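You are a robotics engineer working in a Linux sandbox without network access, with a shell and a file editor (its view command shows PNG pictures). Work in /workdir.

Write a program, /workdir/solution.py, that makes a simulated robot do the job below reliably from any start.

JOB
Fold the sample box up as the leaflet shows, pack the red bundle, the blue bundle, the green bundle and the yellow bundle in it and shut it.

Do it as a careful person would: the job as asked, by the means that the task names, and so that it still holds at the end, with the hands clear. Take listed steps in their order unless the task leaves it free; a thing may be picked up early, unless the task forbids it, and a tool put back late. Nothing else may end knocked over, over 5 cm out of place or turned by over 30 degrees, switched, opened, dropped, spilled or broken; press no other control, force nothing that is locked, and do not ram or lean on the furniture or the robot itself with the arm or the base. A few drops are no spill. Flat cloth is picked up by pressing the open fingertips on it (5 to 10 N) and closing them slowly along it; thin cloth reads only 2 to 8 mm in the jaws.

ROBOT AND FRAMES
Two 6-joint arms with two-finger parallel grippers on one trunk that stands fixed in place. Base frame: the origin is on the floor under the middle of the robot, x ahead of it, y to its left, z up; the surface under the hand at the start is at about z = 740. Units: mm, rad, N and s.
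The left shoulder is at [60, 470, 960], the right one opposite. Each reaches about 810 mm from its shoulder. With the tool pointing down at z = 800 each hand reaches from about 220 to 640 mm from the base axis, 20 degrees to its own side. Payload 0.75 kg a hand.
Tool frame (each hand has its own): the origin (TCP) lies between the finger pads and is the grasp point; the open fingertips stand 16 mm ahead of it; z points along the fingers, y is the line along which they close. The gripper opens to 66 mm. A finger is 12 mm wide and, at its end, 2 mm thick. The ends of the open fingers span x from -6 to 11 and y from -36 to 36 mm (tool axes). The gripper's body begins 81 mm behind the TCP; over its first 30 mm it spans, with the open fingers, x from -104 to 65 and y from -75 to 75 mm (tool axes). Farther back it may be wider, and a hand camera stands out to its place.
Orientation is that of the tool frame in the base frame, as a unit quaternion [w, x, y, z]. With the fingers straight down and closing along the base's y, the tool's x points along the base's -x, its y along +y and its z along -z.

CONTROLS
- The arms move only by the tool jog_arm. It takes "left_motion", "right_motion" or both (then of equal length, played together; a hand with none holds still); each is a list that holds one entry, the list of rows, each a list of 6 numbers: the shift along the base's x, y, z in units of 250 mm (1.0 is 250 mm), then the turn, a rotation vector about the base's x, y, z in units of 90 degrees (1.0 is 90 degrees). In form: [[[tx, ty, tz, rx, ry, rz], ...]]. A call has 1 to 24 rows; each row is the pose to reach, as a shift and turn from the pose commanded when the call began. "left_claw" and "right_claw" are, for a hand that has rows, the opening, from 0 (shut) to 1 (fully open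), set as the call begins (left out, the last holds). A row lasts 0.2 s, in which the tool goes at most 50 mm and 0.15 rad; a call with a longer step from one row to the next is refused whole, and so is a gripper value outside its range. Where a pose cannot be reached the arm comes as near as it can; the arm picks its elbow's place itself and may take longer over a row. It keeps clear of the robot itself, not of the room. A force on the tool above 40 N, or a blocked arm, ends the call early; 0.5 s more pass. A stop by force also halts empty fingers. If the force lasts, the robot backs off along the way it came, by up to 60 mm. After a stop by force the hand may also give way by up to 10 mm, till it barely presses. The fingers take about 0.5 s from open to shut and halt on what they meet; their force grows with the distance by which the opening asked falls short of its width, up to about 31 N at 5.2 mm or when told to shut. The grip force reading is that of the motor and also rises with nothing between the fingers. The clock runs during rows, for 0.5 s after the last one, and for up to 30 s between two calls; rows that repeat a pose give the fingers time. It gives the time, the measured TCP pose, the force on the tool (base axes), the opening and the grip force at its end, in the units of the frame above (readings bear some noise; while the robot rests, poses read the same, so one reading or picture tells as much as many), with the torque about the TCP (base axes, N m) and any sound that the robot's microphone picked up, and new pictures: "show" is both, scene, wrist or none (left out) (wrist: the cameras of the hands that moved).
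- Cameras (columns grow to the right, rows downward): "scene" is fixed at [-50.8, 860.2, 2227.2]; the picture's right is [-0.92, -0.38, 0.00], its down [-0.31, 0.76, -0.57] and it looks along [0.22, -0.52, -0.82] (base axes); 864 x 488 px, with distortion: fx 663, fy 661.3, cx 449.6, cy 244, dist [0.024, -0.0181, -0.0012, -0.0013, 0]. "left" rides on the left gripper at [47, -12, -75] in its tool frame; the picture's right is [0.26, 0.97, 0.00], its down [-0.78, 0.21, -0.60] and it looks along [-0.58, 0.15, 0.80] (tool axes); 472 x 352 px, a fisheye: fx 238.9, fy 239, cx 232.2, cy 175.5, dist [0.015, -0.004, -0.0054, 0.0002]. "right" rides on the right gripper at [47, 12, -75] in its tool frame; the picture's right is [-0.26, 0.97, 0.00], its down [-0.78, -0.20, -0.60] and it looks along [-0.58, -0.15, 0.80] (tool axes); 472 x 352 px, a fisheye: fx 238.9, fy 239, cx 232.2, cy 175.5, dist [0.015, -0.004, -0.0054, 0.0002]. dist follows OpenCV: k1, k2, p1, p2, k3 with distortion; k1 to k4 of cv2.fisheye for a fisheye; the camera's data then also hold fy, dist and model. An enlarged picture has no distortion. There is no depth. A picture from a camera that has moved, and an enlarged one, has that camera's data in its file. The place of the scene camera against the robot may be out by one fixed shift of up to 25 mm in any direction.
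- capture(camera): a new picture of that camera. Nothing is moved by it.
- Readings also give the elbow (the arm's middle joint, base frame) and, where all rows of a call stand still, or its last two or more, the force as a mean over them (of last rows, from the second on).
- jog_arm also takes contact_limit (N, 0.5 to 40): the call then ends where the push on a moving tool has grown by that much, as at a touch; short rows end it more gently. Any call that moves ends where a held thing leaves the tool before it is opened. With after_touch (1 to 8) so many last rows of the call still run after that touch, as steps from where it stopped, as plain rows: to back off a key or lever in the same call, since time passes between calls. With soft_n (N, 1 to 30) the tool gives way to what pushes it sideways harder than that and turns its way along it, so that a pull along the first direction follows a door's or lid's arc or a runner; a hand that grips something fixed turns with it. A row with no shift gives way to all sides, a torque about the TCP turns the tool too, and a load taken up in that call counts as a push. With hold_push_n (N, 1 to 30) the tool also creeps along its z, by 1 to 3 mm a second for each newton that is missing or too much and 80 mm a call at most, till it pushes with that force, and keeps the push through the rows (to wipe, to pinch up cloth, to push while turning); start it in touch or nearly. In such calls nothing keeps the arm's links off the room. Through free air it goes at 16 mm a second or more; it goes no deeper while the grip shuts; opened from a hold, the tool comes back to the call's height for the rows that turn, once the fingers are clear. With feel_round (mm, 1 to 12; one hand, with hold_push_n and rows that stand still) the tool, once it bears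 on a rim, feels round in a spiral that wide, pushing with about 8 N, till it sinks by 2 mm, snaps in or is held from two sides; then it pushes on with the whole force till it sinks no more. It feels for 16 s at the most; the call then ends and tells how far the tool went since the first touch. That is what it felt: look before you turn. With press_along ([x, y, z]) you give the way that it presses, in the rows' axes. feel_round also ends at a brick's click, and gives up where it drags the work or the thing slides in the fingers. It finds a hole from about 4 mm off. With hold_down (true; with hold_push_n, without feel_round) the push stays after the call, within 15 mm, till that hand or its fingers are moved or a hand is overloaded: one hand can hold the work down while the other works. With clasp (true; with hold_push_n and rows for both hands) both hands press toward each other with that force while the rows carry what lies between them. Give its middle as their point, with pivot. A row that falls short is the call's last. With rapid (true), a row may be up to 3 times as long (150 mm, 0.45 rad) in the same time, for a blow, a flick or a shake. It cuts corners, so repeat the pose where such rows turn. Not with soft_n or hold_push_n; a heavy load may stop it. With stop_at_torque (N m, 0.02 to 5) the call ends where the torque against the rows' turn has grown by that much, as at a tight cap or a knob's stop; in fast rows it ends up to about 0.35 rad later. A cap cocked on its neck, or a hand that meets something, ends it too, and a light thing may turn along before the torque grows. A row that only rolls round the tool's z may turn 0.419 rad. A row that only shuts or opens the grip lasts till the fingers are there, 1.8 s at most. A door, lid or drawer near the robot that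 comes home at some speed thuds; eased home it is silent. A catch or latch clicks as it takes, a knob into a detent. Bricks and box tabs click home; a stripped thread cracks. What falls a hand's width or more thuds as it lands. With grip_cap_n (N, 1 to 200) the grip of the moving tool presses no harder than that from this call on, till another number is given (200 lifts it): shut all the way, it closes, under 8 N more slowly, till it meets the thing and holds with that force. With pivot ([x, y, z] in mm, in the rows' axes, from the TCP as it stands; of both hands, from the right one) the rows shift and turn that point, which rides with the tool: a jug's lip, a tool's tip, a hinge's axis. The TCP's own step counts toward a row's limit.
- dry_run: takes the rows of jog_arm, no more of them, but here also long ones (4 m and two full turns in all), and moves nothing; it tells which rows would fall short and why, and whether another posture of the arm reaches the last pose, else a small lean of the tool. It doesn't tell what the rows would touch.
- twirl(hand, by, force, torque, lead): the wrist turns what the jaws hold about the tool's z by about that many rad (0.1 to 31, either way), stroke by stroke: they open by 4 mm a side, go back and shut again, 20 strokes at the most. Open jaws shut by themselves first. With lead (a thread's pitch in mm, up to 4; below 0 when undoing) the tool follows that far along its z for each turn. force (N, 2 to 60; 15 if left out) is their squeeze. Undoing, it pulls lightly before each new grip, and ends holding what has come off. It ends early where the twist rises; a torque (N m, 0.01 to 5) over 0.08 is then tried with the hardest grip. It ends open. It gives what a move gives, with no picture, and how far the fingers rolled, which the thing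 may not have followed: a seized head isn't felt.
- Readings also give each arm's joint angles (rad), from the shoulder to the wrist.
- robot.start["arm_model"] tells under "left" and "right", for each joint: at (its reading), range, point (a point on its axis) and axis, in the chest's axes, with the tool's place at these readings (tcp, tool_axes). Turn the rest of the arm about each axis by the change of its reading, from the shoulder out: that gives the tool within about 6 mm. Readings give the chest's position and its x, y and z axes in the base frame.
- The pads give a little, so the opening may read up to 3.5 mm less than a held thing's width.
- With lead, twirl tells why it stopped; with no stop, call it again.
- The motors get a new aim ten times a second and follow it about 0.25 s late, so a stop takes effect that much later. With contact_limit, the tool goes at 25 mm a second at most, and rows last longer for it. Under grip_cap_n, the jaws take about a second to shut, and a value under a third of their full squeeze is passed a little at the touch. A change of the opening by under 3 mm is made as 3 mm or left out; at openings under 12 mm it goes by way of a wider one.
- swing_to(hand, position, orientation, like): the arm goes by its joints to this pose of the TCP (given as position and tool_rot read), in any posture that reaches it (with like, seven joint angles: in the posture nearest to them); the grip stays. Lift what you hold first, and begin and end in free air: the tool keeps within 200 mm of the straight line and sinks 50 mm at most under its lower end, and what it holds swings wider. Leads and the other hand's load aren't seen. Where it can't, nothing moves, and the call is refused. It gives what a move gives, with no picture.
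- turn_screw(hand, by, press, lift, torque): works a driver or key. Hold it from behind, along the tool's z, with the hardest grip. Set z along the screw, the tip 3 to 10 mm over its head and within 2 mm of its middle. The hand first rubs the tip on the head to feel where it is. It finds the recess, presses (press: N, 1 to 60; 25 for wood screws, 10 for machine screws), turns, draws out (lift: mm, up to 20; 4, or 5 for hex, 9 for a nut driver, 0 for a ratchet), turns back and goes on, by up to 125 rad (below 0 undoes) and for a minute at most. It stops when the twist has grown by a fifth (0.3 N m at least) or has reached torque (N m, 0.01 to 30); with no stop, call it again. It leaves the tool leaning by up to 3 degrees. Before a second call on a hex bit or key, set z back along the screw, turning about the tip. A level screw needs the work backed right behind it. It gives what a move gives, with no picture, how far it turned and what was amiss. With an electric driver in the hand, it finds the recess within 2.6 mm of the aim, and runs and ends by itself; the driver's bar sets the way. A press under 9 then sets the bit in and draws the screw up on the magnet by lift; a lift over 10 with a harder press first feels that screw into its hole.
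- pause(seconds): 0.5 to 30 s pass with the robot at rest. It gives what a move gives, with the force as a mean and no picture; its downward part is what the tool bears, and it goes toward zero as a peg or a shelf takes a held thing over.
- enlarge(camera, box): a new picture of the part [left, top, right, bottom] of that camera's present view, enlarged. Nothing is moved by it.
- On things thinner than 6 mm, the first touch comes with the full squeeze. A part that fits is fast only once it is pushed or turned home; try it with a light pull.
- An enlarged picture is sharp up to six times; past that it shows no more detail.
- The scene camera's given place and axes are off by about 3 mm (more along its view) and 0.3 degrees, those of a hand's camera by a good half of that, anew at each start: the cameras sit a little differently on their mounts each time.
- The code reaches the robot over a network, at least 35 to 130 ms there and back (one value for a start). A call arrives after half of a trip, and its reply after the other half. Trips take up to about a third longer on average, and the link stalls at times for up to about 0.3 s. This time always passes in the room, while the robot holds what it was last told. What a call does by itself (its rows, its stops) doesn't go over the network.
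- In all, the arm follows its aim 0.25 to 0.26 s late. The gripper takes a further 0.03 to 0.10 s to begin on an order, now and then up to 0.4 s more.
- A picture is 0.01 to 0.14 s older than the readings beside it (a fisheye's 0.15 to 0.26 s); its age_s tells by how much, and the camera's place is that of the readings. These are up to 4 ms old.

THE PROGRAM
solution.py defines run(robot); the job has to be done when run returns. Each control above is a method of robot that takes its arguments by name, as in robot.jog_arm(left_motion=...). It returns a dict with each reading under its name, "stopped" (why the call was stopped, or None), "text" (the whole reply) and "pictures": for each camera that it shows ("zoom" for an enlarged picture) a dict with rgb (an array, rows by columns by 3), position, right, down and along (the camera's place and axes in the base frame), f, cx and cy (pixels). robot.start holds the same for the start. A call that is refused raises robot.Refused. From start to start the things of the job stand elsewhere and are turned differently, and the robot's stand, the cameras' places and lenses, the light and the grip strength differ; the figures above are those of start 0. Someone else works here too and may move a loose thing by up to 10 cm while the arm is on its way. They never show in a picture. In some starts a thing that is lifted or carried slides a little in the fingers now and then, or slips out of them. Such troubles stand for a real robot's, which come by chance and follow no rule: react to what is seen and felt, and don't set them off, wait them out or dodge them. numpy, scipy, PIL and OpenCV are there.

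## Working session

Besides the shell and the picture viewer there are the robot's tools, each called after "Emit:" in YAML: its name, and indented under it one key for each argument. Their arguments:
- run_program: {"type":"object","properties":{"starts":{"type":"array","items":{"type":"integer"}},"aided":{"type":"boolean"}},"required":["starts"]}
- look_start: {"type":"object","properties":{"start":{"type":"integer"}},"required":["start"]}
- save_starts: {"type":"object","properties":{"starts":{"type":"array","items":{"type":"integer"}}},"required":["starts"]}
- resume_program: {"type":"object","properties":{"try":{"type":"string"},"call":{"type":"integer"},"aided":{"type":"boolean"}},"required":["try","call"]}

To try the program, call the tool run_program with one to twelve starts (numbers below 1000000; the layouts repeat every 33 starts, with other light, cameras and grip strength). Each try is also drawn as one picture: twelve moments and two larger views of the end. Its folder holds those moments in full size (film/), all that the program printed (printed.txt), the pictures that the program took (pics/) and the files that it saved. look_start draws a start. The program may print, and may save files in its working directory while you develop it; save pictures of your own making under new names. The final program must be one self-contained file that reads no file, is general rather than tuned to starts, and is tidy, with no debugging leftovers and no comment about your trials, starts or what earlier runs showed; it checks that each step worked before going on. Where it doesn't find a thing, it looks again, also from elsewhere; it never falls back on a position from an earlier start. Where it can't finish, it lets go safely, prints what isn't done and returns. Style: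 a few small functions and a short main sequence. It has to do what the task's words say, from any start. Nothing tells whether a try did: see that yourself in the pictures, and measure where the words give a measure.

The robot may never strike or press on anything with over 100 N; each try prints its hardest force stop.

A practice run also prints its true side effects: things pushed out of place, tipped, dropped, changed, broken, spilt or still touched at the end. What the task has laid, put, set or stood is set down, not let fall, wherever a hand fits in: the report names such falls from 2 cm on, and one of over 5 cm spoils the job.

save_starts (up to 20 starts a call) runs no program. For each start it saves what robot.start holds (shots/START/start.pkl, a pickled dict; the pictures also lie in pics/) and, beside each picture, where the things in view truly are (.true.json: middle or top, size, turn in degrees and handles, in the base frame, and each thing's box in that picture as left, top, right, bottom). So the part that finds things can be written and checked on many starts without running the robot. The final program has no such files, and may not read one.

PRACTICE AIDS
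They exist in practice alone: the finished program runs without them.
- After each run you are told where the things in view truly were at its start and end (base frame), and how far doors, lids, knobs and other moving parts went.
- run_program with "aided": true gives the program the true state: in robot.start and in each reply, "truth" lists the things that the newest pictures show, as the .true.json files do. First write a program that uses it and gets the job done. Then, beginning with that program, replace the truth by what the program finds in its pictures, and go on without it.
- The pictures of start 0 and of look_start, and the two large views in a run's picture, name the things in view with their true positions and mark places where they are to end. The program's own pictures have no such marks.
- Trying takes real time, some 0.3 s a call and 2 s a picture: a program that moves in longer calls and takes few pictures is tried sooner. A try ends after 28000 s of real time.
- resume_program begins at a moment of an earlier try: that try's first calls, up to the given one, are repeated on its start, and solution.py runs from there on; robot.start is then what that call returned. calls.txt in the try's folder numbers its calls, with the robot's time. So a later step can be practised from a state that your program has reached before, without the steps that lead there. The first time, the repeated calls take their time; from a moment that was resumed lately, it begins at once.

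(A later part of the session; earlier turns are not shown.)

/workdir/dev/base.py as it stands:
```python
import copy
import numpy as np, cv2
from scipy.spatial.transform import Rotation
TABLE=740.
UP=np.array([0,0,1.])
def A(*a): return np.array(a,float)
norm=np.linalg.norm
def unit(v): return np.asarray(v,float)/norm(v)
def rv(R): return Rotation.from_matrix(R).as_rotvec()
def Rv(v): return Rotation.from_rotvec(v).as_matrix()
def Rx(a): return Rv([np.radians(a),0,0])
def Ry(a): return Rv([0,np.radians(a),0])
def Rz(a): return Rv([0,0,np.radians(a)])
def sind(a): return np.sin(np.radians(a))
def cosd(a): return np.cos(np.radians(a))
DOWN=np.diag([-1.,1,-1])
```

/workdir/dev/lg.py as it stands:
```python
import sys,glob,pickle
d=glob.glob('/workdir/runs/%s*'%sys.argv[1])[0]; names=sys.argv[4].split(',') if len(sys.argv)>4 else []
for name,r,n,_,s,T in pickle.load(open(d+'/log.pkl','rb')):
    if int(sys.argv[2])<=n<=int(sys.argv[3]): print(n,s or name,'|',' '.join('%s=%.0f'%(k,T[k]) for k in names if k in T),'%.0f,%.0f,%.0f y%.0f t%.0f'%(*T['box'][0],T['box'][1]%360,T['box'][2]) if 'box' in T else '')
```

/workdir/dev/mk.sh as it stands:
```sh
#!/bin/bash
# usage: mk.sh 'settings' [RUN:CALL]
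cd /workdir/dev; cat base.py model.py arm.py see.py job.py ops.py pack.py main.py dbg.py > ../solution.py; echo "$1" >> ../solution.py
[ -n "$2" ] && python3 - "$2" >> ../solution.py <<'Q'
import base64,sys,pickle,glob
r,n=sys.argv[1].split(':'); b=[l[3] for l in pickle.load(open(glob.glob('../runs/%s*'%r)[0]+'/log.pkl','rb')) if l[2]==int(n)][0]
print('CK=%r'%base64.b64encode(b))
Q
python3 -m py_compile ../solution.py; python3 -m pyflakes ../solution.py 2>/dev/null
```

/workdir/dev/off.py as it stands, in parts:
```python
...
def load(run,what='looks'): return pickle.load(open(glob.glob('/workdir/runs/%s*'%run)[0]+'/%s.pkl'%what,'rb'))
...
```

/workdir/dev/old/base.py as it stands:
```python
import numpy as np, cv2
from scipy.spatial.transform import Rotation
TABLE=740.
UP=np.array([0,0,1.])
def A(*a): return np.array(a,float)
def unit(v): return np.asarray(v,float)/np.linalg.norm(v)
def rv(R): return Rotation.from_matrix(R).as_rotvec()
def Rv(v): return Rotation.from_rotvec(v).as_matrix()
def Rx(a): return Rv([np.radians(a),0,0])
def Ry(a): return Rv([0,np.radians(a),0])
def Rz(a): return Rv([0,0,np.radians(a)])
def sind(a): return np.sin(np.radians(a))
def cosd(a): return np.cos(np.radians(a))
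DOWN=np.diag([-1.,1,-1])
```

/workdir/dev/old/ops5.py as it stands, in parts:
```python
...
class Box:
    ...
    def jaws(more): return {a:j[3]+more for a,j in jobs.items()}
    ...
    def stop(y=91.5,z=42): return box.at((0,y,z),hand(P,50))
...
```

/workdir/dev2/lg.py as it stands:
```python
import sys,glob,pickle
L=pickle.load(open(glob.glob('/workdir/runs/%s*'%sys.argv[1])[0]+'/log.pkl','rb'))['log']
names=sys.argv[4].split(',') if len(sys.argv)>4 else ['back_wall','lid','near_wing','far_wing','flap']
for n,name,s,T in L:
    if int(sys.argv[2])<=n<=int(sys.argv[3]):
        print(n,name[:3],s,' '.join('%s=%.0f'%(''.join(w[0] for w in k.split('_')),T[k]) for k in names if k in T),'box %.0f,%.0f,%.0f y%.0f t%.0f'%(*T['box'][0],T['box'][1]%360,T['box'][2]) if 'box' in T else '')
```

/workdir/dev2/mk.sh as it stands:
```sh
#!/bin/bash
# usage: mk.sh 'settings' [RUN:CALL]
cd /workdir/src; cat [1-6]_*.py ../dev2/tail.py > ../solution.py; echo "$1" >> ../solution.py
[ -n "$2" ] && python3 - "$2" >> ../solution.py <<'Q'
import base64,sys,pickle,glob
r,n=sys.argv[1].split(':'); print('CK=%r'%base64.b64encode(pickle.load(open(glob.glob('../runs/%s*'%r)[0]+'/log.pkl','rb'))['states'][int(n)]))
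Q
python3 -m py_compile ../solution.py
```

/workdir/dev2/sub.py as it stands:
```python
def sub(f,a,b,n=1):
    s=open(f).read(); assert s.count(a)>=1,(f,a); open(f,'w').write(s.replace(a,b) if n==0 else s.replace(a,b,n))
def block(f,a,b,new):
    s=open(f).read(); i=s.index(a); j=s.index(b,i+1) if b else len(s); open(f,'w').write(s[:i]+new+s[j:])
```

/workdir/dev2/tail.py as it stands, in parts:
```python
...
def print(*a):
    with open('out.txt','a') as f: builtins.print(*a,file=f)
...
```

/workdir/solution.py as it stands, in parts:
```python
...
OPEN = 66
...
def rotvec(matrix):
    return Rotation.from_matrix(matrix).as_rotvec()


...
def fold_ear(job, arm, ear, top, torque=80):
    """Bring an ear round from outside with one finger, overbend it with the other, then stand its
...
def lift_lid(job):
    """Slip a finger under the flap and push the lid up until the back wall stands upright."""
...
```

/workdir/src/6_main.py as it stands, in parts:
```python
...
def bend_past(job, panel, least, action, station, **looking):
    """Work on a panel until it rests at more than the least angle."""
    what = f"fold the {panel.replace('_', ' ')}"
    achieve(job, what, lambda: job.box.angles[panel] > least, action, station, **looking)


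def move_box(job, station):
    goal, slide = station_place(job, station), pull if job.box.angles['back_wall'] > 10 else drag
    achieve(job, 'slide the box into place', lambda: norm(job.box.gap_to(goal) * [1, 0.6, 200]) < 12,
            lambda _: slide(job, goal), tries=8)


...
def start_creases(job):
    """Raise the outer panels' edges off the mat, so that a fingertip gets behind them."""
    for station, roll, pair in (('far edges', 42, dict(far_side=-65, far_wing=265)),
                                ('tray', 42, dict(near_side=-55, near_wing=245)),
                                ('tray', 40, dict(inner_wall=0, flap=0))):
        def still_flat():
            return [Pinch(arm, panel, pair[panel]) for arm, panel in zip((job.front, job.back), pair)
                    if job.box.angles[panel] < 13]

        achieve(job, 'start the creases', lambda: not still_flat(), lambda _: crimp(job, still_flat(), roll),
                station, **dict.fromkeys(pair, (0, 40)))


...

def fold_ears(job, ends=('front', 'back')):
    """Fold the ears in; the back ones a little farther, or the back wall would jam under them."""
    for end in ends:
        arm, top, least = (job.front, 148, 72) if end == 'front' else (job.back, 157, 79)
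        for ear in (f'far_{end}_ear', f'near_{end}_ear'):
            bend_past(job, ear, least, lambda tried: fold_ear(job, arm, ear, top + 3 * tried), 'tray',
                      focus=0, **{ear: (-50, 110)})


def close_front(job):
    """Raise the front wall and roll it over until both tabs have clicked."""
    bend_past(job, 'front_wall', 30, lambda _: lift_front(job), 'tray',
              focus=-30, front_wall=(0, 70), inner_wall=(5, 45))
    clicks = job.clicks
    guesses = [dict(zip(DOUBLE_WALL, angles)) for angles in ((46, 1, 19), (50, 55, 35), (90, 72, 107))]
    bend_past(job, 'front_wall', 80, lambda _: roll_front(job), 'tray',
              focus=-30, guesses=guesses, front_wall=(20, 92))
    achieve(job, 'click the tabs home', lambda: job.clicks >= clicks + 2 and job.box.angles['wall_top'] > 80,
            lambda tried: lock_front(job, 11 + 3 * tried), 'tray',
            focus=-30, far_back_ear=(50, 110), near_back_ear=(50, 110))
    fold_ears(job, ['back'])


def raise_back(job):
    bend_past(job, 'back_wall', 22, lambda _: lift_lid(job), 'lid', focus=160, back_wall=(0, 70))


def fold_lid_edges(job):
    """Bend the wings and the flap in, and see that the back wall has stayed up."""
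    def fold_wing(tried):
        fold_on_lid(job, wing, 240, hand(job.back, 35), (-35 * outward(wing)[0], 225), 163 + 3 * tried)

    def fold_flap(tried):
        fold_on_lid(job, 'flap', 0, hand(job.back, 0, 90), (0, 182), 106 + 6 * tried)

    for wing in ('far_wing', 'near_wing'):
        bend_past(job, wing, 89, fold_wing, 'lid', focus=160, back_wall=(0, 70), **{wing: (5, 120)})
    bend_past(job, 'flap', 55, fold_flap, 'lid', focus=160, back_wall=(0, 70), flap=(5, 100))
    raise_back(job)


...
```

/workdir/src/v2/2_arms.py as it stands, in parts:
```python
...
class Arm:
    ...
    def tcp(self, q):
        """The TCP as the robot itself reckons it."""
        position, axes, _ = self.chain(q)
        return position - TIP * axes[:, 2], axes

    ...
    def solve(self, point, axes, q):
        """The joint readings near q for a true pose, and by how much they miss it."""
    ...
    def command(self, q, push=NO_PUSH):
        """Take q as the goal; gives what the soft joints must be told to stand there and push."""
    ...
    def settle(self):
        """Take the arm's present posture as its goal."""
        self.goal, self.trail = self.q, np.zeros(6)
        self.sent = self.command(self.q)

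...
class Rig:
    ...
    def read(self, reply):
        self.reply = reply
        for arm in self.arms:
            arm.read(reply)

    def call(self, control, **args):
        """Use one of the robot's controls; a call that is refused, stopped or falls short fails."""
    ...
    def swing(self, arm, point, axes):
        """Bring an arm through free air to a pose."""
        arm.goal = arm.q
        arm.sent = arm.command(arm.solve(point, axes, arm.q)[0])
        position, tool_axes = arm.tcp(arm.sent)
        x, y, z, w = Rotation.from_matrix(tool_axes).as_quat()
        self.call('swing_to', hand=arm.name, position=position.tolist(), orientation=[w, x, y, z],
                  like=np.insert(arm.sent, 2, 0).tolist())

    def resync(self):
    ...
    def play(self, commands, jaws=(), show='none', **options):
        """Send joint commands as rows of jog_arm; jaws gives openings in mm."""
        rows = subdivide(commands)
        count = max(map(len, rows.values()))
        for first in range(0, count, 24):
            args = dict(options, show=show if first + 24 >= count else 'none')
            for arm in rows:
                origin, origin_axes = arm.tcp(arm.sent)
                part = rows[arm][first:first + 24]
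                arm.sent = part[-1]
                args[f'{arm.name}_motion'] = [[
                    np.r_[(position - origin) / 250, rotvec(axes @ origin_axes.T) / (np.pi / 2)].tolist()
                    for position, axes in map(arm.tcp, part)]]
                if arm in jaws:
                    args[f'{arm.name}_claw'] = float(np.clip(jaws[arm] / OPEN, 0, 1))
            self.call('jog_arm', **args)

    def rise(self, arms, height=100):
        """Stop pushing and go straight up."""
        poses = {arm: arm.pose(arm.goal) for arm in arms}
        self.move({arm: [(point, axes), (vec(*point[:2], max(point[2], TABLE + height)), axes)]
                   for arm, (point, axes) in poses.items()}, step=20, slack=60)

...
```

```bash
cd /workdir; python3 dev2/lg.py 072_start1051 255 266 front_wall; echo; python3 dev2/lg.py 077_start1026 278 316 front_wall,near_back_ear,far_back_ear; sed -n 55,75p runs/077_start1026/calls.txt | cut -c1-200
```

```text
255 jog r -28,-67,17 e -3,-8,-7 F 3,-2,7 w50   fw=89 box 396,-51,741 y0 t0
256 jog r -27,-71,14 e -2,-11,-9 F 7,-6,5 w38   fw=89 box 396,-51,741 y0 t0
257 jog r -24,-66,14 e 1,-3,-7 F 6,-8,3 w30   fw=88 box 396,-53,741 y0 t0
258 jog r -23,-81,3 e 0,0,0 F -4,3,1 w29   fw=89 box 396,-53,741 y0 t0
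259 jog l 44,21,3 e -0,0,-0 F 2,3,1 w42  r -23,-80,3 e -0,1,-0 F -5,5,0 w42   fw=86 box 396,-58,741 y0 t0
260 jog l 45,21,96 e 0,0,-4 F -1,0,-5 w42  r -21,-82,96 e 1,-1,-4 F 1,0,-6 w48   fw=61 box 399,-53,794 y359 t13
261 jog l 45,16,120 e 0,1,-4 F -1,1,-6 w42  r -24,-82,120 e 1,-1,-5 F -0,1,-6 w46   fw=48 box 399,-47,815 y359 t17
262 jog l -49,115,158 e 1,-0,-1 F 12,10,-2 w66  r 52,-176,158 e 2,-1,-2 F -7,7,-1 w66   fw=47 box 402,-52,742 y359 t0
263 jog l 52,117,157 e 2,2,-3 F -4,-4,-2 w66  r -49,-174,159 e 1,1,-1 F 11,-5,-1 w66   fw=47 box 402,-52,742 y359 t0
264 swi  fw=47 box 402,-52,742 y359 t0
265 swi  fw=47 box 402,-52,742 y359 t0
266 jog l 44,22,120 e -1,0,0 F 7,9,2 w30  r -23,-160,118 e 2,-0,-2 F -10,4,-4 w62   fw=47 box 402,-52,742 y359 t0

278 jog l -27,-64,20 e -2,-8,-6 F 7,-6,4 w62   fw=88 nbe=94 fbe=88 box 405,49,741 y179 t0
279 jog l -26,-68,15 e -1,-9,-9 F 2,-0,6 w50   fw=89 nbe=94 fbe=88 box 405,49,741 y179 t0
280 jog l -25,-71,13 e 0,-11,-10 F 7,-5,7 w38   fw=89 nbe=94 fbe=88 box 404,49,741 y180 t0
281 jog l -23,-66,15 e 2,-3,-6 F 4,-4,5 w30   fw=88 nbe=94 fbe=88 box 404,50,741 y180 t0
282 jog l -22,-64,15 e 1,1,0 F 5,-6,4 w42  r 41,21,2 e -3,0,-0 F 2,3,20 w41   fw=88 nbe=94 fbe=88 box 403,50,741 y180 t0
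283 jog l -21,-64,91 e 2,2,-9 F -1,2,-5 w42   fw=51 nbe=94 fbe=88 box 403,50,741 y180 t0
284 jog r 58,40,59 e 14,19,-41 F -2,1,-5 w42   fw=51 nbe=94 fbe=88 box 393,38,741 y181 t0
285 jog l -22,-80,114 e 3,1,-8 F -1,1,-6 w42  r 58,35,80 e 14,20,-42 F -0,1,-7 w42   fw=51 nbe=94 fbe=88 box 393,38,741 y181 t0
286 jog l -45,-175,149 e 4,-0,-8 F -5,3,-3 w66  r 66,134,117 e 16,18,-40 F 1,-1,-6 w66   fw=51 nbe=94 fbe=88 box 393,38,741 y181 t0
287 jog l 53,-175,151 e 2,0,-6 F -9,5,-1 w66  r -35,133,118 e 16,18,-39 F 12,12,-1 w66   fw=51 nbe=94 fbe=88 box 393,38,741 y181 t0
288 jog l -22,-145,113 e 3,1,-7 F 0,0,3 w66  r 61,41,78 e 16,19,-42 F -8,-9,-4 w30   fw=51 nbe=94 fbe=88 box 393,38,741 y181 t0
289 jog r 52,29,2 e 7,7,-13 F 7,13,27 w29   fw=51 nbe=86 fbe=88 box 394,43,741 y181 t0
290 jog r 48,22,3 e 0,0,0 F 0,1,2 w30   fw=51 nbe=80 fbe=88 box 397,49,741 y181 t0
291 jog l -21,-146,111 e 0,0,0 F 3,-2,-0 w66  r 48,22,3 e 0,0,0 F -2,-2,-0 w42   fw=51 nbe=80 fbe=88 box 396,49,741 y181 t0
292 jog l -21,-146,111 e 0,0,0 F 3,-2,0 w66   fw=51 nbe=80 fbe=88 box 396,49,741 y181 t0
293 jog r 47,24,98 e -1,2,-2 F -0,1,-6 w42   fw=51 nbe=80 fbe=88 box 395,48,742 y181 t0
294 jog l -24,-122,134 e 0,-0,-0 F 2,-1,-1 w66  r 47,18,120 e -0,1,-2 F 0,1,-6 w42   fw=51 nbe=80 fbe=88 box 395,48,742 y181 t0
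295 jog l -52,-174,155 e -0,0,-2 F -9,6,-1 w66  r 51,115,156 e -1,1,-1 F -3,-4,-4 w66   fw=51 nbe=80 fbe=88 box 395,48,742 y181 t0
296 jog l 47,-175,156 e -1,0,-1 F -9,6,-2 w66  r -48,117,156 e -0,1,-1 F 12,11,-1 w66   fw=51 nbe=80 fbe=88 box 395,48,742 y181 t0
297 swi  fw=51 nbe=80 fbe=88 box 395,48,742 y181 t0
298 swi  fw=51 nbe=80 fbe=88 box 395,48,742 y181 t0
299 jog l -23,-146,118 e 2,-0,-2 F -1,1,3 w66  r 44,25,118 e -1,3,-2 F 0,1,3 w30   fw=51 nbe=80 fbe=88 box 395,48,742 y181 t0
300 jog r 46,24,13 e 1,2,-2 F 5,6,4 w30   fw=51 nbe=80 fbe=88 box 395,48,742 y181 t0
301 jog r 46,20,2 e 1,-2,-1 F 0,2,23 w30   fw=51 nbe=80 fbe=88 box 396,50,741 y181 t0
302 jog l -25,-121,24 e 0,0,-2 F 6,-3,5 w66   fw=51 nbe=80 fbe=88 box 396,50,741 y181 t0
303 jog l -23,-93,39 e 2,1,-1 F 8,-12,4 w66   fw=90 nbe=80 fbe=88 box 396,50,741 y181 t0
304 jog l -23,-92,39 e 2,2,-1 F -2,-2,4 w52   fw=89 nbe=80 fbe=88 box 397,48,741 y180 t0
305 jog l -22,-92,39 e 3,2,-1 F -2,-1,4 w38   fw=88 nbe=80 fbe=88 box 398,47,741 y180 t0
306 jog l -22,-90,38 e 3,5,-1 F 8,-11,5 w38   fw=90 nbe=80 fbe=88 box 398,47,741 y180 t0
307 jog l -19,-92,21 e 6,2,-7 F 1,0,5 w35   fw=88 nbe=80 fbe=88 box 398,47,741 y180 t0
308 jog l -19,-92,14 e 6,2,-5 F 1,2,5 w30   fw=88 nbe=80 fbe=88 box 398,47,741 y180 t0
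309 jog l -20,-77,2 e 5,2,-4 F 2,1,7 w30   fw=89 nbe=80 fbe=88 box 398,47,741 y180 t0
310 jog l -20,-77,2 e 5,2,-4 F -2,5,15 w30   fw=89 nbe=80 fbe=88 box 398,47,741 y180 t0
311 jog l -20,-86,3 e 5,0,-2 F -6,9,-1 w8   fw=90 nbe=80 fbe=88 box 398,47,741 y180 t0
312 jog l -23,-89,5 e 1,-2,-5 F -7,9,-6 w25   fw=90 nbe=80 fbe=88 box 398,47,741 y180 t0
313 jog l -25,-87,107 e -0,0,-3 F -1,1,-5 w25   fw=90 nbe=80 fbe=88 box 398,47,741 y180 t0
314 jog l -29,-88,121 e -1,-1,-1 F -1,2,-6 w25  r 46,16,121 e 1,-0,-1 F -2,-1,-5 w30   fw=90 nbe=80 fbe=88 box 398,48,741 y180 t0
315 jog l -52,-175,154 e 1,-1,-3 F -8,5,-3 w66  r 53,114,156 e -0,0,-1 F 0,-0,-5 w66   fw=90 nbe=80 fbe=88 box 398,48,741 y180 t0
316 jog l 47,-178,155 e -0,-2,-2 F -8,5,-2 w66  r -48,117,157 e -1,1,0 F 12,11,-3 w66   fw=90 nbe=80 fbe=88 box 398,48,741 y180 t0
55 129.7 s jog_arm
56 132.2 s jog_arm
57 133.8 s jog_arm
58 134.9 s jog_arm
59 136.2 s jog_arm
60 137.2 s jog_arm
61 139.0 s jog_arm
62 140.6 s jog_arm
63 141.9 s jog_arm
64 143.4 s jog_arm
65 145.2 s jog_arm
66 147.1 s jog_arm
67 148.1 s jog_arm
68 150.6 s jog_arm
69 152.4 s jog_arm
70 153.3 s swing_to
71 154.2 s swing_to
72 157.7 s jog_arm
73 160.2 s jog_arm
74 161.9 s jog_arm
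75 163.0 s jog_arm
```

```bash
cd /workdir; for d in runs/077_*; do echo "== $d"; grep -E "STEP (roll|raise|fold the wings)|back_ear" $d/out.txt | sed -E 's/^ +look ([0-9]+) [^ ]+ (d\([^)]*\))?/\1/; s/_back_ear/BE/g; s/ [a-z]+_front_ear=[^ ]+//g; s/front_wall/fw/; s/back_wall/bw/; s/inner_wall/iw/; s/wall_top/wt/' | tr '\n' '|'; echo; done; sed -n '/STEP raise/,$p' runs/077_start1026/out.txt | cut -c1-200
```

```text
== runs/077_start1024
151 far_side=92/94 farBE=-39/-40|174 near_side=90/91 nearBE=-28/-29|228 farBE=84/88|246 nearBE=91/94|STEP roll the front wall over 246|332 nearBE=94/94 farBE=84/87|STEP raise the back wall 332|STEP fold the wings and the flap in 353|512 bw=86/88 lid=88/92 flap=58/87 farBE=83/89|
== runs/077_start1025
119 far_side=92/93 farBE=-37/-38|144 near_side=90/90 nearBE=-27/-28|198 farBE=86/89|216 nearBE=90/94|STEP roll the front wall over 216|301 nearBE=92/94 farBE=86/88|STEP raise the back wall 301|STEP fold the wings and the flap in 322|
== runs/077_start1026
151 far_side=93/94 farBE=-40/-41|176 near_side=92/93 nearBE=-33/-35|238 farBE=86/88|256 nearBE=88/94|STEP roll the front wall over 256|298 fw=52/51 nearBE=88/80|316 fw=89/90 nearBE=88/80|334 nearBE=80/80 farBE=86/88|STEP raise the back wall 334|
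== runs/077_start1027
111 far_side=93/94 farBE=-40/-40|135 near_side=86/87 nearBE=-12/-13|152 near_side=93/94 nearBE=-39/-40|214 farBE=85/92|232 nearBE=89/94 farBE=85/92|STEP roll the front wall over 232|245 fw=47/49 iw=22/18 farBE=85/92|263 fw=50/51 farBE=85/91|273 farBE=85/91|281 farBE=85/91|299 fw=90/90 farBE=84/91|317 nearBE=95/94 farBE=87/91|STEP raise the back wall 317|STEP fold the wings and the flap in 338|
== runs/077_start1028
140 far_side=92/93 farBE=-36/-37|163 near_side=89/90 nearBE=-24/-25|217 farBE=88/90|235 nearBE=92/94|STEP roll the front wall over 235|328 nearBE=92/93 farBE=86/90|STEP raise the back wall 328|STEP fold the wings and the flap in 349|
== runs/077_start1029
112 far_side=91/92 farBE=-30/-32|135 near_side=90/91 nearBE=-31/-32|197 farBE=87/90|215 nearBE=91/95|STEP roll the front wall over 215|292 nearBE=95/95 farBE=85/89|STEP raise the back wall 292|STEP fold the wings and the flap in 313|
== runs/077_start1030
151 far_side=92/94 farBE=-40/-40|175 near_side=89/90 nearBE=-24/-26|229 farBE=86/90|247 nearBE=93/94|STEP roll the front wall over 247|358 nearBE=92/93 farBE=87/90|STEP raise the back wall 358|STEP fold the wings and the flap in 379|
== runs/077_start1084
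135 far_side=93/94 farBE=-39/-40|159 near_side=91/92 nearBE=-34/-36|213 farBE=86/90|231 nearBE=91/93|STEP roll the front wall over 231|273 fw=50/51 nearBE=91/75|291 fw=89/90 nearBE=91/75|309 nearBE=75/75 farBE=89/90|327 nearBE=96/97|STEP raise the back wall 327|STEP fold the wings and the flap in 348|
STEP raise the back wall 334
   look 342 399,143,180.3 d(-2.7,-0.9,0.3)
   look 355 400,143,180.3 d(-2.5,-0.4,0.3) back_wall=9 lid=4/12
   look 368 400,142,180.3 d(-2.7,-0.4,0.3) back_wall=10 lid=4/12
   look 381 401,141,180.3 d(-2.8,0.0,0.3) back_wall=9 lid=5/13
   look 394 402,140,180.4 d(-2.9,-0.6,0.4) back_wall=10 lid=4/13
FAILED could not fold the back wall
```

```bash
cd /workdir; python3 dev2/lg.py 077_start1026 333 400 back_wall,lid,flap,near_back_ear,far_back_ear,near_side | cut -c1-170
```

```text
333 jog l -49,-177,148 e -0,-2,-2 F -9,6,-2 w66  r 49,116,147 e -0,1,-3 F -9,-10,-1 w66   bw=-0 l=0 nbe=80 fbe=88 ns=90 box 398,48,742 y180 t0
334 jog l 50,-176,149 e -1,-2,-1 F -8,5,-2 w66  r -50,117,149 e 1,2,-1 F 12,12,-1 w66   bw=-0 l=0 nbe=80 fbe=88 box 398,48,742 y180 t0
335 jog l -0,-16,99 e -0,-1,-1 F 7,-7,1 w0  r 1,230,98 e 1,0,-2 F -9,-6,-2 w0   l=0 f=20 fbe=88 ns=90 box 398,48,742 y180 t0
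336 jog l 1,-17,12 e 1,-2,-1 F -1,2,4 w0  r 2,231,10 e 2,1,-3 F -2,-1,3 w0   l=0 f=20 ns=90 box 398,48,742 y180 t0
337 jog l 1,-17,2 e 1,-2,-1 F 4,-5,20 w0  r 1,232,2 e 1,2,-1 F 1,1,21 w0   l=0 f=20 ns=90 box 398,48,741 y180 t0
338 jog l -0,-125,4 e -2,-7,1 F -4,8,14 w0  r -1,126,3 e -1,-1,-0 F 4,13,16 w0   bw=-0 l=0 ns=90 box 402,143,741 y180 t0
339 jog l -1,-23,3 e -1,-8,0 F -1,-3,13 w0  r -1,229,2 e -1,-1,-1 F 4,1,17 w0   bw=-0 l=0 ns=90 box 402,144,741 y180 t0
340 jog l -3,-10,94 e -3,-2,-1 F -1,-0,-6 w0  r 1,224,92 e 1,0,-3 F 0,1,-6 w0   l=0 f=20 ns=90 box 402,144,742 y180 t0
341 jog l -52,-87,149 e -2,-3,-1 F -1,-1,-6 w66  r 51,204,148 e 1,-1,-2 F -1,0,-5 w66   bw=-0 l=0 nbe=80 box 402,144,742 y180 t0
342 jog l 50,-87,149 e 0,-2,-1 F -7,4,-2 w66  r -50,205,149 e -0,-0,-1 F 14,13,-2 w66   bw=-0 l=0 fbe=88 ns=90 box 402,144,742 y180 t0
343 jog l -11,-10,99 e -1,-0,-1 F 8,-4,4 w50  r 0,370,98 e 0,0,-2 F -8,-3,-4 w40   f=20 nbe=80 fbe=88 ns=90 box 402,144,742 y180 t0
344 jog l -9,-12,13 e 1,-2,-2 F 6,-4,5 w50   f=20 nbe=80 fbe=88 ns=90 box 402,144,742 y180 t0
345 jog l -12,-10,3 e -2,-0,-0 F 4,-4,24 w50   bw=0 f=20 fbe=88 ns=90 box 402,143,741 y180 t0
346 jog r 0,370,3 e 0,1,-0 F 6,2,5 w40   bw=0 f=20 fbe=88 ns=90 box 402,143,741 y180 t0
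347 jog r 1,343,1 e 1,0,-2 F 7,4,5 w40   l=-0 f=20 fbe=88 ns=90 box 402,143,741 y180 t0
348 jog r 3,124,239 e 3,83,1 F 10,9,-3 w40   bw=2 nbe=81 fbe=88 ns=89 box 402,143,741 y180 t0
349 jog r 2,40,236 e 2,-1,-2 F 12,16,-4 w40   bw=2 nbe=81 fbe=88 ns=89 box 402,143,741 y180 t0
350 pau  bw=2 nbe=81 fbe=88 ns=89 box 402,143,741 y180 t0
351 jog r 2,296,131 e 2,1,-2 F -3,-1,4 w40   bw=2 f=20 fbe=88 ns=89 box 402,143,741 y180 t0
352 jog r 1,340,133 e 1,-0,-1 F -9,-5,-4 w40   bw=2 f=20 fbe=88 ns=89 box 402,143,741 y180 t0
353 jog l -10,-5,199 e -0,-1,-1 F -1,0,-6 w50  r -1,325,200 e 1,-2,-0 F 1,-0,-6 w40   l=12 f=20 fbe=88 ns=89 box 402,143,741 y180 t0
354 jog l -51,15,235 e -0,-1,-0 F 10,-9,-4 w66  r 50,306,236 e -1,1,1 F -2,-1,-4 w66   l=12 f=20 nbe=81 fbe=88 box 402,143,741 y180 t0
355 jog l 50,14,233 e 1,-1,-2 F -8,9,0 w66  r -49,306,233 e 0,1,-2 F 12,7,-3 w66   l=12 f=20 nbe=81 fbe=88 ns=89 box 402,143,741 y180 t0
356 jog l -8,-10,98 e 2,-0,-2 F -0,1,4 w50  r 1,370,97 e 1,1,-3 F -2,-2,3 w40   f=20 nbe=81 fbe=88 ns=89 box 402,143,741 y180 t0
357 jog l -9,-12,13 e 1,-2,-2 F 7,-3,6 w50   f=20 nbe=81 fbe=88 ns=89 box 402,143,741 y180 t0
358 jog l -13,-11,4 e -3,-1,1 F 5,-3,25 w50   bw=2 f=20 fbe=88 ns=89 box 403,143,741 y180 t0
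359 jog r 0,374,13 e 0,5,-2 F 8,5,7 w40   bw=0 f=25 fbe=88 ns=89 box 403,143,741 y180 t0
360 jog r -0,343,15 e -0,0,-1 F 6,4,3 w40   l=11 f=19 fbe=88 ns=89 box 403,143,741 y180 t0
361 jog r 3,130,240 e 3,89,3 F 9,10,-2 w40   bw=2 nbe=81 fbe=88 ns=89 box 403,143,741 y180 t0
362 jog r 3,40,234 e 3,0,-3 F 11,15,-2 w40   bw=2 nbe=81 fbe=88 ns=89 box 403,143,741 y180 t0
363 pau  bw=2 nbe=81 fbe=88 ns=89 box 403,143,741 y180 t0
364 jog r 1,294,132 e 1,-0,-2 F -2,-1,4 w40   bw=2 f=20 fbe=88 ns=89 box 403,143,741 y180 t0
365 jog r 2,339,132 e 2,-0,-2 F -9,-4,-4 w40   bw=2 f=20 fbe=88 ns=89 box 403,143,741 y180 t0
366 jog l -11,-5,199 e -1,-1,-2 F -0,1,-6 w50  r -2,326,201 e 1,-0,0 F 1,-0,-6 w40   l=12 f=20 fbe=88 ns=89 box 403,142,741 y180 t0
367 jog l -51,14,235 e -1,-1,-1 F 10,-10,-4 w66  r 49,307,237 e -2,2,1 F -0,1,-4 w66   l=12 f=20 nbe=81 fbe=88 box 403,142,741 y180 t0
368 jog l 50,15,234 e 1,-0,-2 F -8,9,2 w66  r -49,305,234 e -0,-0,-2 F 12,8,-4 w66   l=12 f=20 nbe=81 fbe=88 ns=89 box 403,142,741 y180 t0
369 jog l -10,-12,98 e 0,-2,-2 F -0,1,4 w50  r 2,369,97 e 2,0,-3 F -2,-0,4 w40   f=20 nbe=81 fbe=88 ns=89 box 403,142,741 y180 t0
370 jog l -9,-12,13 e 1,-2,-2 F 6,-4,5 w50   f=20 nbe=81 fbe=88 ns=89 box 403,142,741 y180 t0
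371 jog l -12,-11,4 e -2,-1,1 F 9,-6,25 w50   bw=2 f=20 fbe=88 ns=89 box 404,142,741 y180 t0
372 jog r 2,374,14 e 2,5,-3 F 9,5,7 w40   bw=-0 f=26 fbe=88 ns=89 box 404,142,741 y180 t0
373 jog r 1,343,15 e 1,1,-2 F 6,3,4 w40   l=11 f=19 fbe=88 ns=89 box 404,142,741 y180 t0
374 jog r 3,130,239 e 3,90,2 F 9,11,-3 w40   bw=2 nbe=81 fbe=88 ns=89 box 404,142,741 y180 t0
375 jog r 2,40,235 e 2,0,-2 F 13,17,-3 w40   bw=2 nbe=81 fbe=88 ns=89 box 404,142,741 y180 t0
376 pau  bw=2 nbe=81 fbe=88 ns=89 box 404,142,741 y180 t0
377 jog r -0,295,133 e -0,0,-2 F -2,-2,4 w40   bw=2 f=20 fbe=88 ns=89 box 404,141,741 y180 t0
378 jog r 0,339,134 e 0,-0,-0 F -9,-4,-3 w40   bw=2 f=20 fbe=88 ns=89 box 404,141,741 y180 t0
379 jog l -10,-5,199 e -0,-1,-2 F -1,1,-6 w50  r -2,326,201 e 1,-0,-1 F 1,-1,-6 w40   l=13 f=20 fbe=88 ns=89 box 404,141,741 y180 t0
380 jog l -51,14,235 e -0,-1,-1 F 9,-8,-2 w66  r 50,306,238 e -1,1,1 F -4,-3,-3 w66   l=13 f=20 nbe=81 fbe=88 box 404,141,741 y180 t0
381 jog l 49,14,234 e 0,-1,-2 F -10,9,2 w66  r -49,307,234 e 1,1,-2 F 12,6,-3 w66   l=13 f=20 nbe=81 fbe=88 ns=89 box 404,141,741 y180 t0
382 jog l -8,-11,98 e 2,-1,-2 F -1,2,3 w50  r 2,370,97 e 2,1,-3 F -1,-1,4 w40   f=20 nbe=81 fbe=88 ns=89 box 404,141,741 y180 t0
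383 jog l -8,-11,13 e 2,-1,-2 F 6,-3,5 w50   f=20 nbe=81 fbe=88 ns=89 box 404,141,741 y180 t0
384 jog l -11,-10,3 e -1,0,0 F 6,-4,24 w50   bw=2 f=20 fbe=88 ns=89 box 405,141,741 y180 t0
385 jog r 0,371,14 e 0,1,-2 F 6,2,5 w40   bw=2 f=20 fbe=88 ns=89 box 405,141,741 y180 t0
386 jog r 1,344,13 e 1,1,-3 F 7,5,5 w40   l=17 f=20 fbe=88 ns=89 box 405,141,741 y180 t0
387 jog r 2,130,238 e 2,90,1 F 8,9,-2 w40   bw=2 nbe=81 fbe=88 ns=89 box 405,141,741 y180 t0
388 jog r 3,40,234 e 3,-0,-3 F 12,15,-4 w40   bw=2 nbe=81 fbe=88 ns=89 box 405,141,741 y180 t0
389 pau  bw=2 nbe=81 fbe=88 ns=89 box 405,141,741 y180 t0
390 jog r 1,295,133 e 1,1,-2 F -1,-1,5 w40   bw=2 f=20 fbe=88 ns=89 box 405,141,741 y180 t0
391 jog r 1,340,133 e 1,0,-2 F -8,-5,-3 w40   bw=2 f=20 fbe=88 ns=89 box 405,141,741 y180 t0
392 jog l -10,-4,201 e -0,-0,-0 F -1,2,-6 w50  r -2,326,200 e 1,-0,-1 F 0,-0,-6 w40   l=13 f=20 fbe=88 ns=89 box 405,141,741 y180 t0
393 jog l -52,14,236 e -1,-1,0 F 11,-10,-3 w66  r 50,306,236 e -1,1,0 F -1,0,-6 w66   l=13 f=20 nbe=81 fbe=88 box 405,141,741 y180 t0
394 jog l 49,14,235 e -1,-1,-2 F -9,9,3 w66  r -48,306,234 e 1,1,-2 F 11,6,-3 w66   l=13 f=20 nbe=81 fbe=88 ns=89 box 405,141,741 y180 t0
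395 jog l 50,13,236 e 0,-0,1 F -8,7,0 w66  r -48,306,235 e -1,0,1 F 9,6,-2 w66   l=13 f=20 nbe=81 fbe=88 ns=89 box 405,141,741 y180 t0
396 jog r -48,306,234 e -1,0,-0 F 9,6,-3 w66   l=13 f=20 nbe=81 fbe=88 ns=89 box 405,141,741 y180 t0
397 jog l 50,13,235 e 0,-0,0 F -8,7,1 w66   l=13 f=20 nbe=81 fbe=88 ns=89 box 405,141,741 y180 t0
```

```bash
cd /workdir; python3 - <<'Q'
import glob,pickle
res=[]
for f in sorted(glob.glob('runs/*/log.pkl')):
    try: L=pickle.load(open(f,'rb'))['log']
    except Exception as e: continue
    last={}
    for row in L:
        T=row[-1] if isinstance(row[-1],dict) else None
        if T is None: break
        if T.get('back_wall',0)>20:
            if 'near_back_ear' in last and 'far_back_ear' in last: res.append((round(min(last['near_back_ear'],last['far_back_ear'])),round(last['near_back_ear']),round(last['far_back_ear']),f.split('/')[1]))
            break
        if T.get('back_wall',1)<1.0 or 'back_wall' not in T: last.update({k:v for k,v in T.items() if k.endswith('back_ear')})
print(sorted(res))
Q
```

```text
[(87, 94, 87, '077_start1024'), (88, 94, 88, '077_start1025'), (88, 95, 88, '075_start1023'), (88, 95, 88, '076_start1023'), (89, 95, 89, '077_start1029'), (90, 93, 90, '077_start1028'), (90, 93, 90, '077_start1030'), (90, 96, 90, '077_start1084'), (91, 94, 91, '077_start1027')]
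```

```bash
cd /workdir/src; python3 - <<'Q'
import sys; sys.path.insert(0,'../dev2')
from sub import *
f='2_arms.py'
sub(f,'''        arm.goal = arm.q
        arm.sent = arm.command(arm.solve(point, axes, arm.q)[0])
        position, tool_axes = arm.tcp(arm.sent)
''','''        arm.goal = arm.q
        posture = arm.command(arm.solve(point, axes, arm.q)[0])
        position, tool_axes = arm.tcp(posture)
''')
sub(f,'''                  like=np.insert(arm.sent, 2, 0).tolist())
''','''                  like=np.insert(posture, 2, 0).tolist())
        arm.sent = posture
''')
block(f,'''            for arm in rows:
                origin, origin_axes''','''    def rise(''','''            parts = {arm: postures[first:first + 24] for arm, postures in rows.items()}
            for arm, part in parts.items():
                origin, origin_axes = arm.tcp(arm.sent)
                args[f'{arm.name}_motion'] = [[
                    np.r_[(position - origin) / 250, rotvec(axes @ origin_axes.T) / (np.pi / 2)].tolist()
                    for position, axes in map(arm.tcp, part)]]
                if arm in jaws:
                    args[f'{arm.name}_claw'] = float(np.clip(jaws[arm] / OPEN, 0, 1))
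            self.call('jog_arm', **args)
            for arm, part in parts.items():
                arm.sent = part[-1]

''')
sub(f,'''            for arm in self.arms:
                arm.settle()
            with suppress(Failed):
''','''            for arm in self.arms:
                arm.goal = arm.q
            with suppress(Failed):
''')
sub(f,'"""Take the arm\'s present posture as its goal."""','"""Take the arm\'s present posture as its goal and its command, as the robot does at a stop."""')
f='6_main.py'
block(f,'def fold_ears(','def close_front(','''def fold_ear_pair(job, end, least):
    arm, top = (job.front, 148) if end == 'front' else (job.back, 157)
    for ear in (f'far_{end}_ear', f'near_{end}_ear'):
        bend_past(job, ear, least, lambda tried: fold_ear(job, arm, ear, top + 3 * tried), 'tray',
                  focus=0, **{ear: (-50, 110)})


def fold_ears(job):
    """Fold the ears in; the back ones a little farther, or the back wall would jam under them."""
    fold_ear_pair(job, 'front', 72)
    fold_ear_pair(job, 'back', 82)


''')
sub(f,'''    fold_ears(job, ['back'])
''','')
block(f,'def raise_back(','def fold_lid_edges(','''def lift_back(job):
    bend_past(job, 'back_wall', 22, lambda _: lift_lid(job), 'lid', tries=2, focus=160, back_wall=(0, 70))


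def raise_back(job):
    """Raise the back wall once the back ears are well in; if it jams, fold them farther."""
    fold_ear_pair(job, 'back', 82)
    try:
        lift_back(job)
    except Failed:
        fold_ear_pair(job, 'back', 87)
        lift_back(job)


''')
sub(f,'''flap=(5, 100))
    raise_back(job)''','''flap=(5, 100))
    lift_back(job)''')
Q
awk 'length>110{print FILENAME": "FNR}' [1-6]_*.py; tail -25 ../solution.py
```

```text
    for n in CREASES:
        if n in ranges or abs(T.get(n,box.angles[n])-box.angles[n])>6: s+=' %s=%.0f'%(n,box.angles[n])+('/%.0f'%T[n] if n in T else '')
    print(s); STATES[NCALL[0]]=state(job)
Job.look=_l
def run(robot):
    job=restore(robot) if CK else Job(robot)
    try:
        if CK: job.look()
        if EXP: return EXP(job)
        for name,step in list(STEPS.items())[FIRST:LAST]:
            print('STEP',name,NCALL[0]); step(job)
        builtins.print('ok',NCALL[0])
    except Failed as why:
        job.let_go(); print('FAILED',why); builtins.print('FAILED',why)
    except Exception:
        builtins.print(traceback.format_exc())
    finally:
        pickle.dump(dict(log=LOG,states=STATES),open('log.pkl','wb'))

_start_roll=start_roll; ONCE=[]
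def start_roll(job):
    _start_roll(job)
    if not ONCE:
        ONCE.append(1); raise Failed("test of the restart")
```

```bash
cd /workdir/dev2; ./mk.sh '
_start_roll=start_roll; ONCE=[]
def start_roll(job):
    _start_roll(job)
    if not ONCE:
        ONCE.append(1); raise Failed("test of the restart")
_lift_back=lift_back; ONCE2=[]
def lift_back(job):
    if not ONCE2:
        ONCE2.append(1); move_box(job,"lid"); print("test of the jam"); raise Failed("test")
    _lift_back(job)
'; tail -3 ../solution.py
```

```text
        ONCE2.append(1); move_box(job,"lid"); print("test of the jam"); raise Failed("test")
    _lift_back(job)
```

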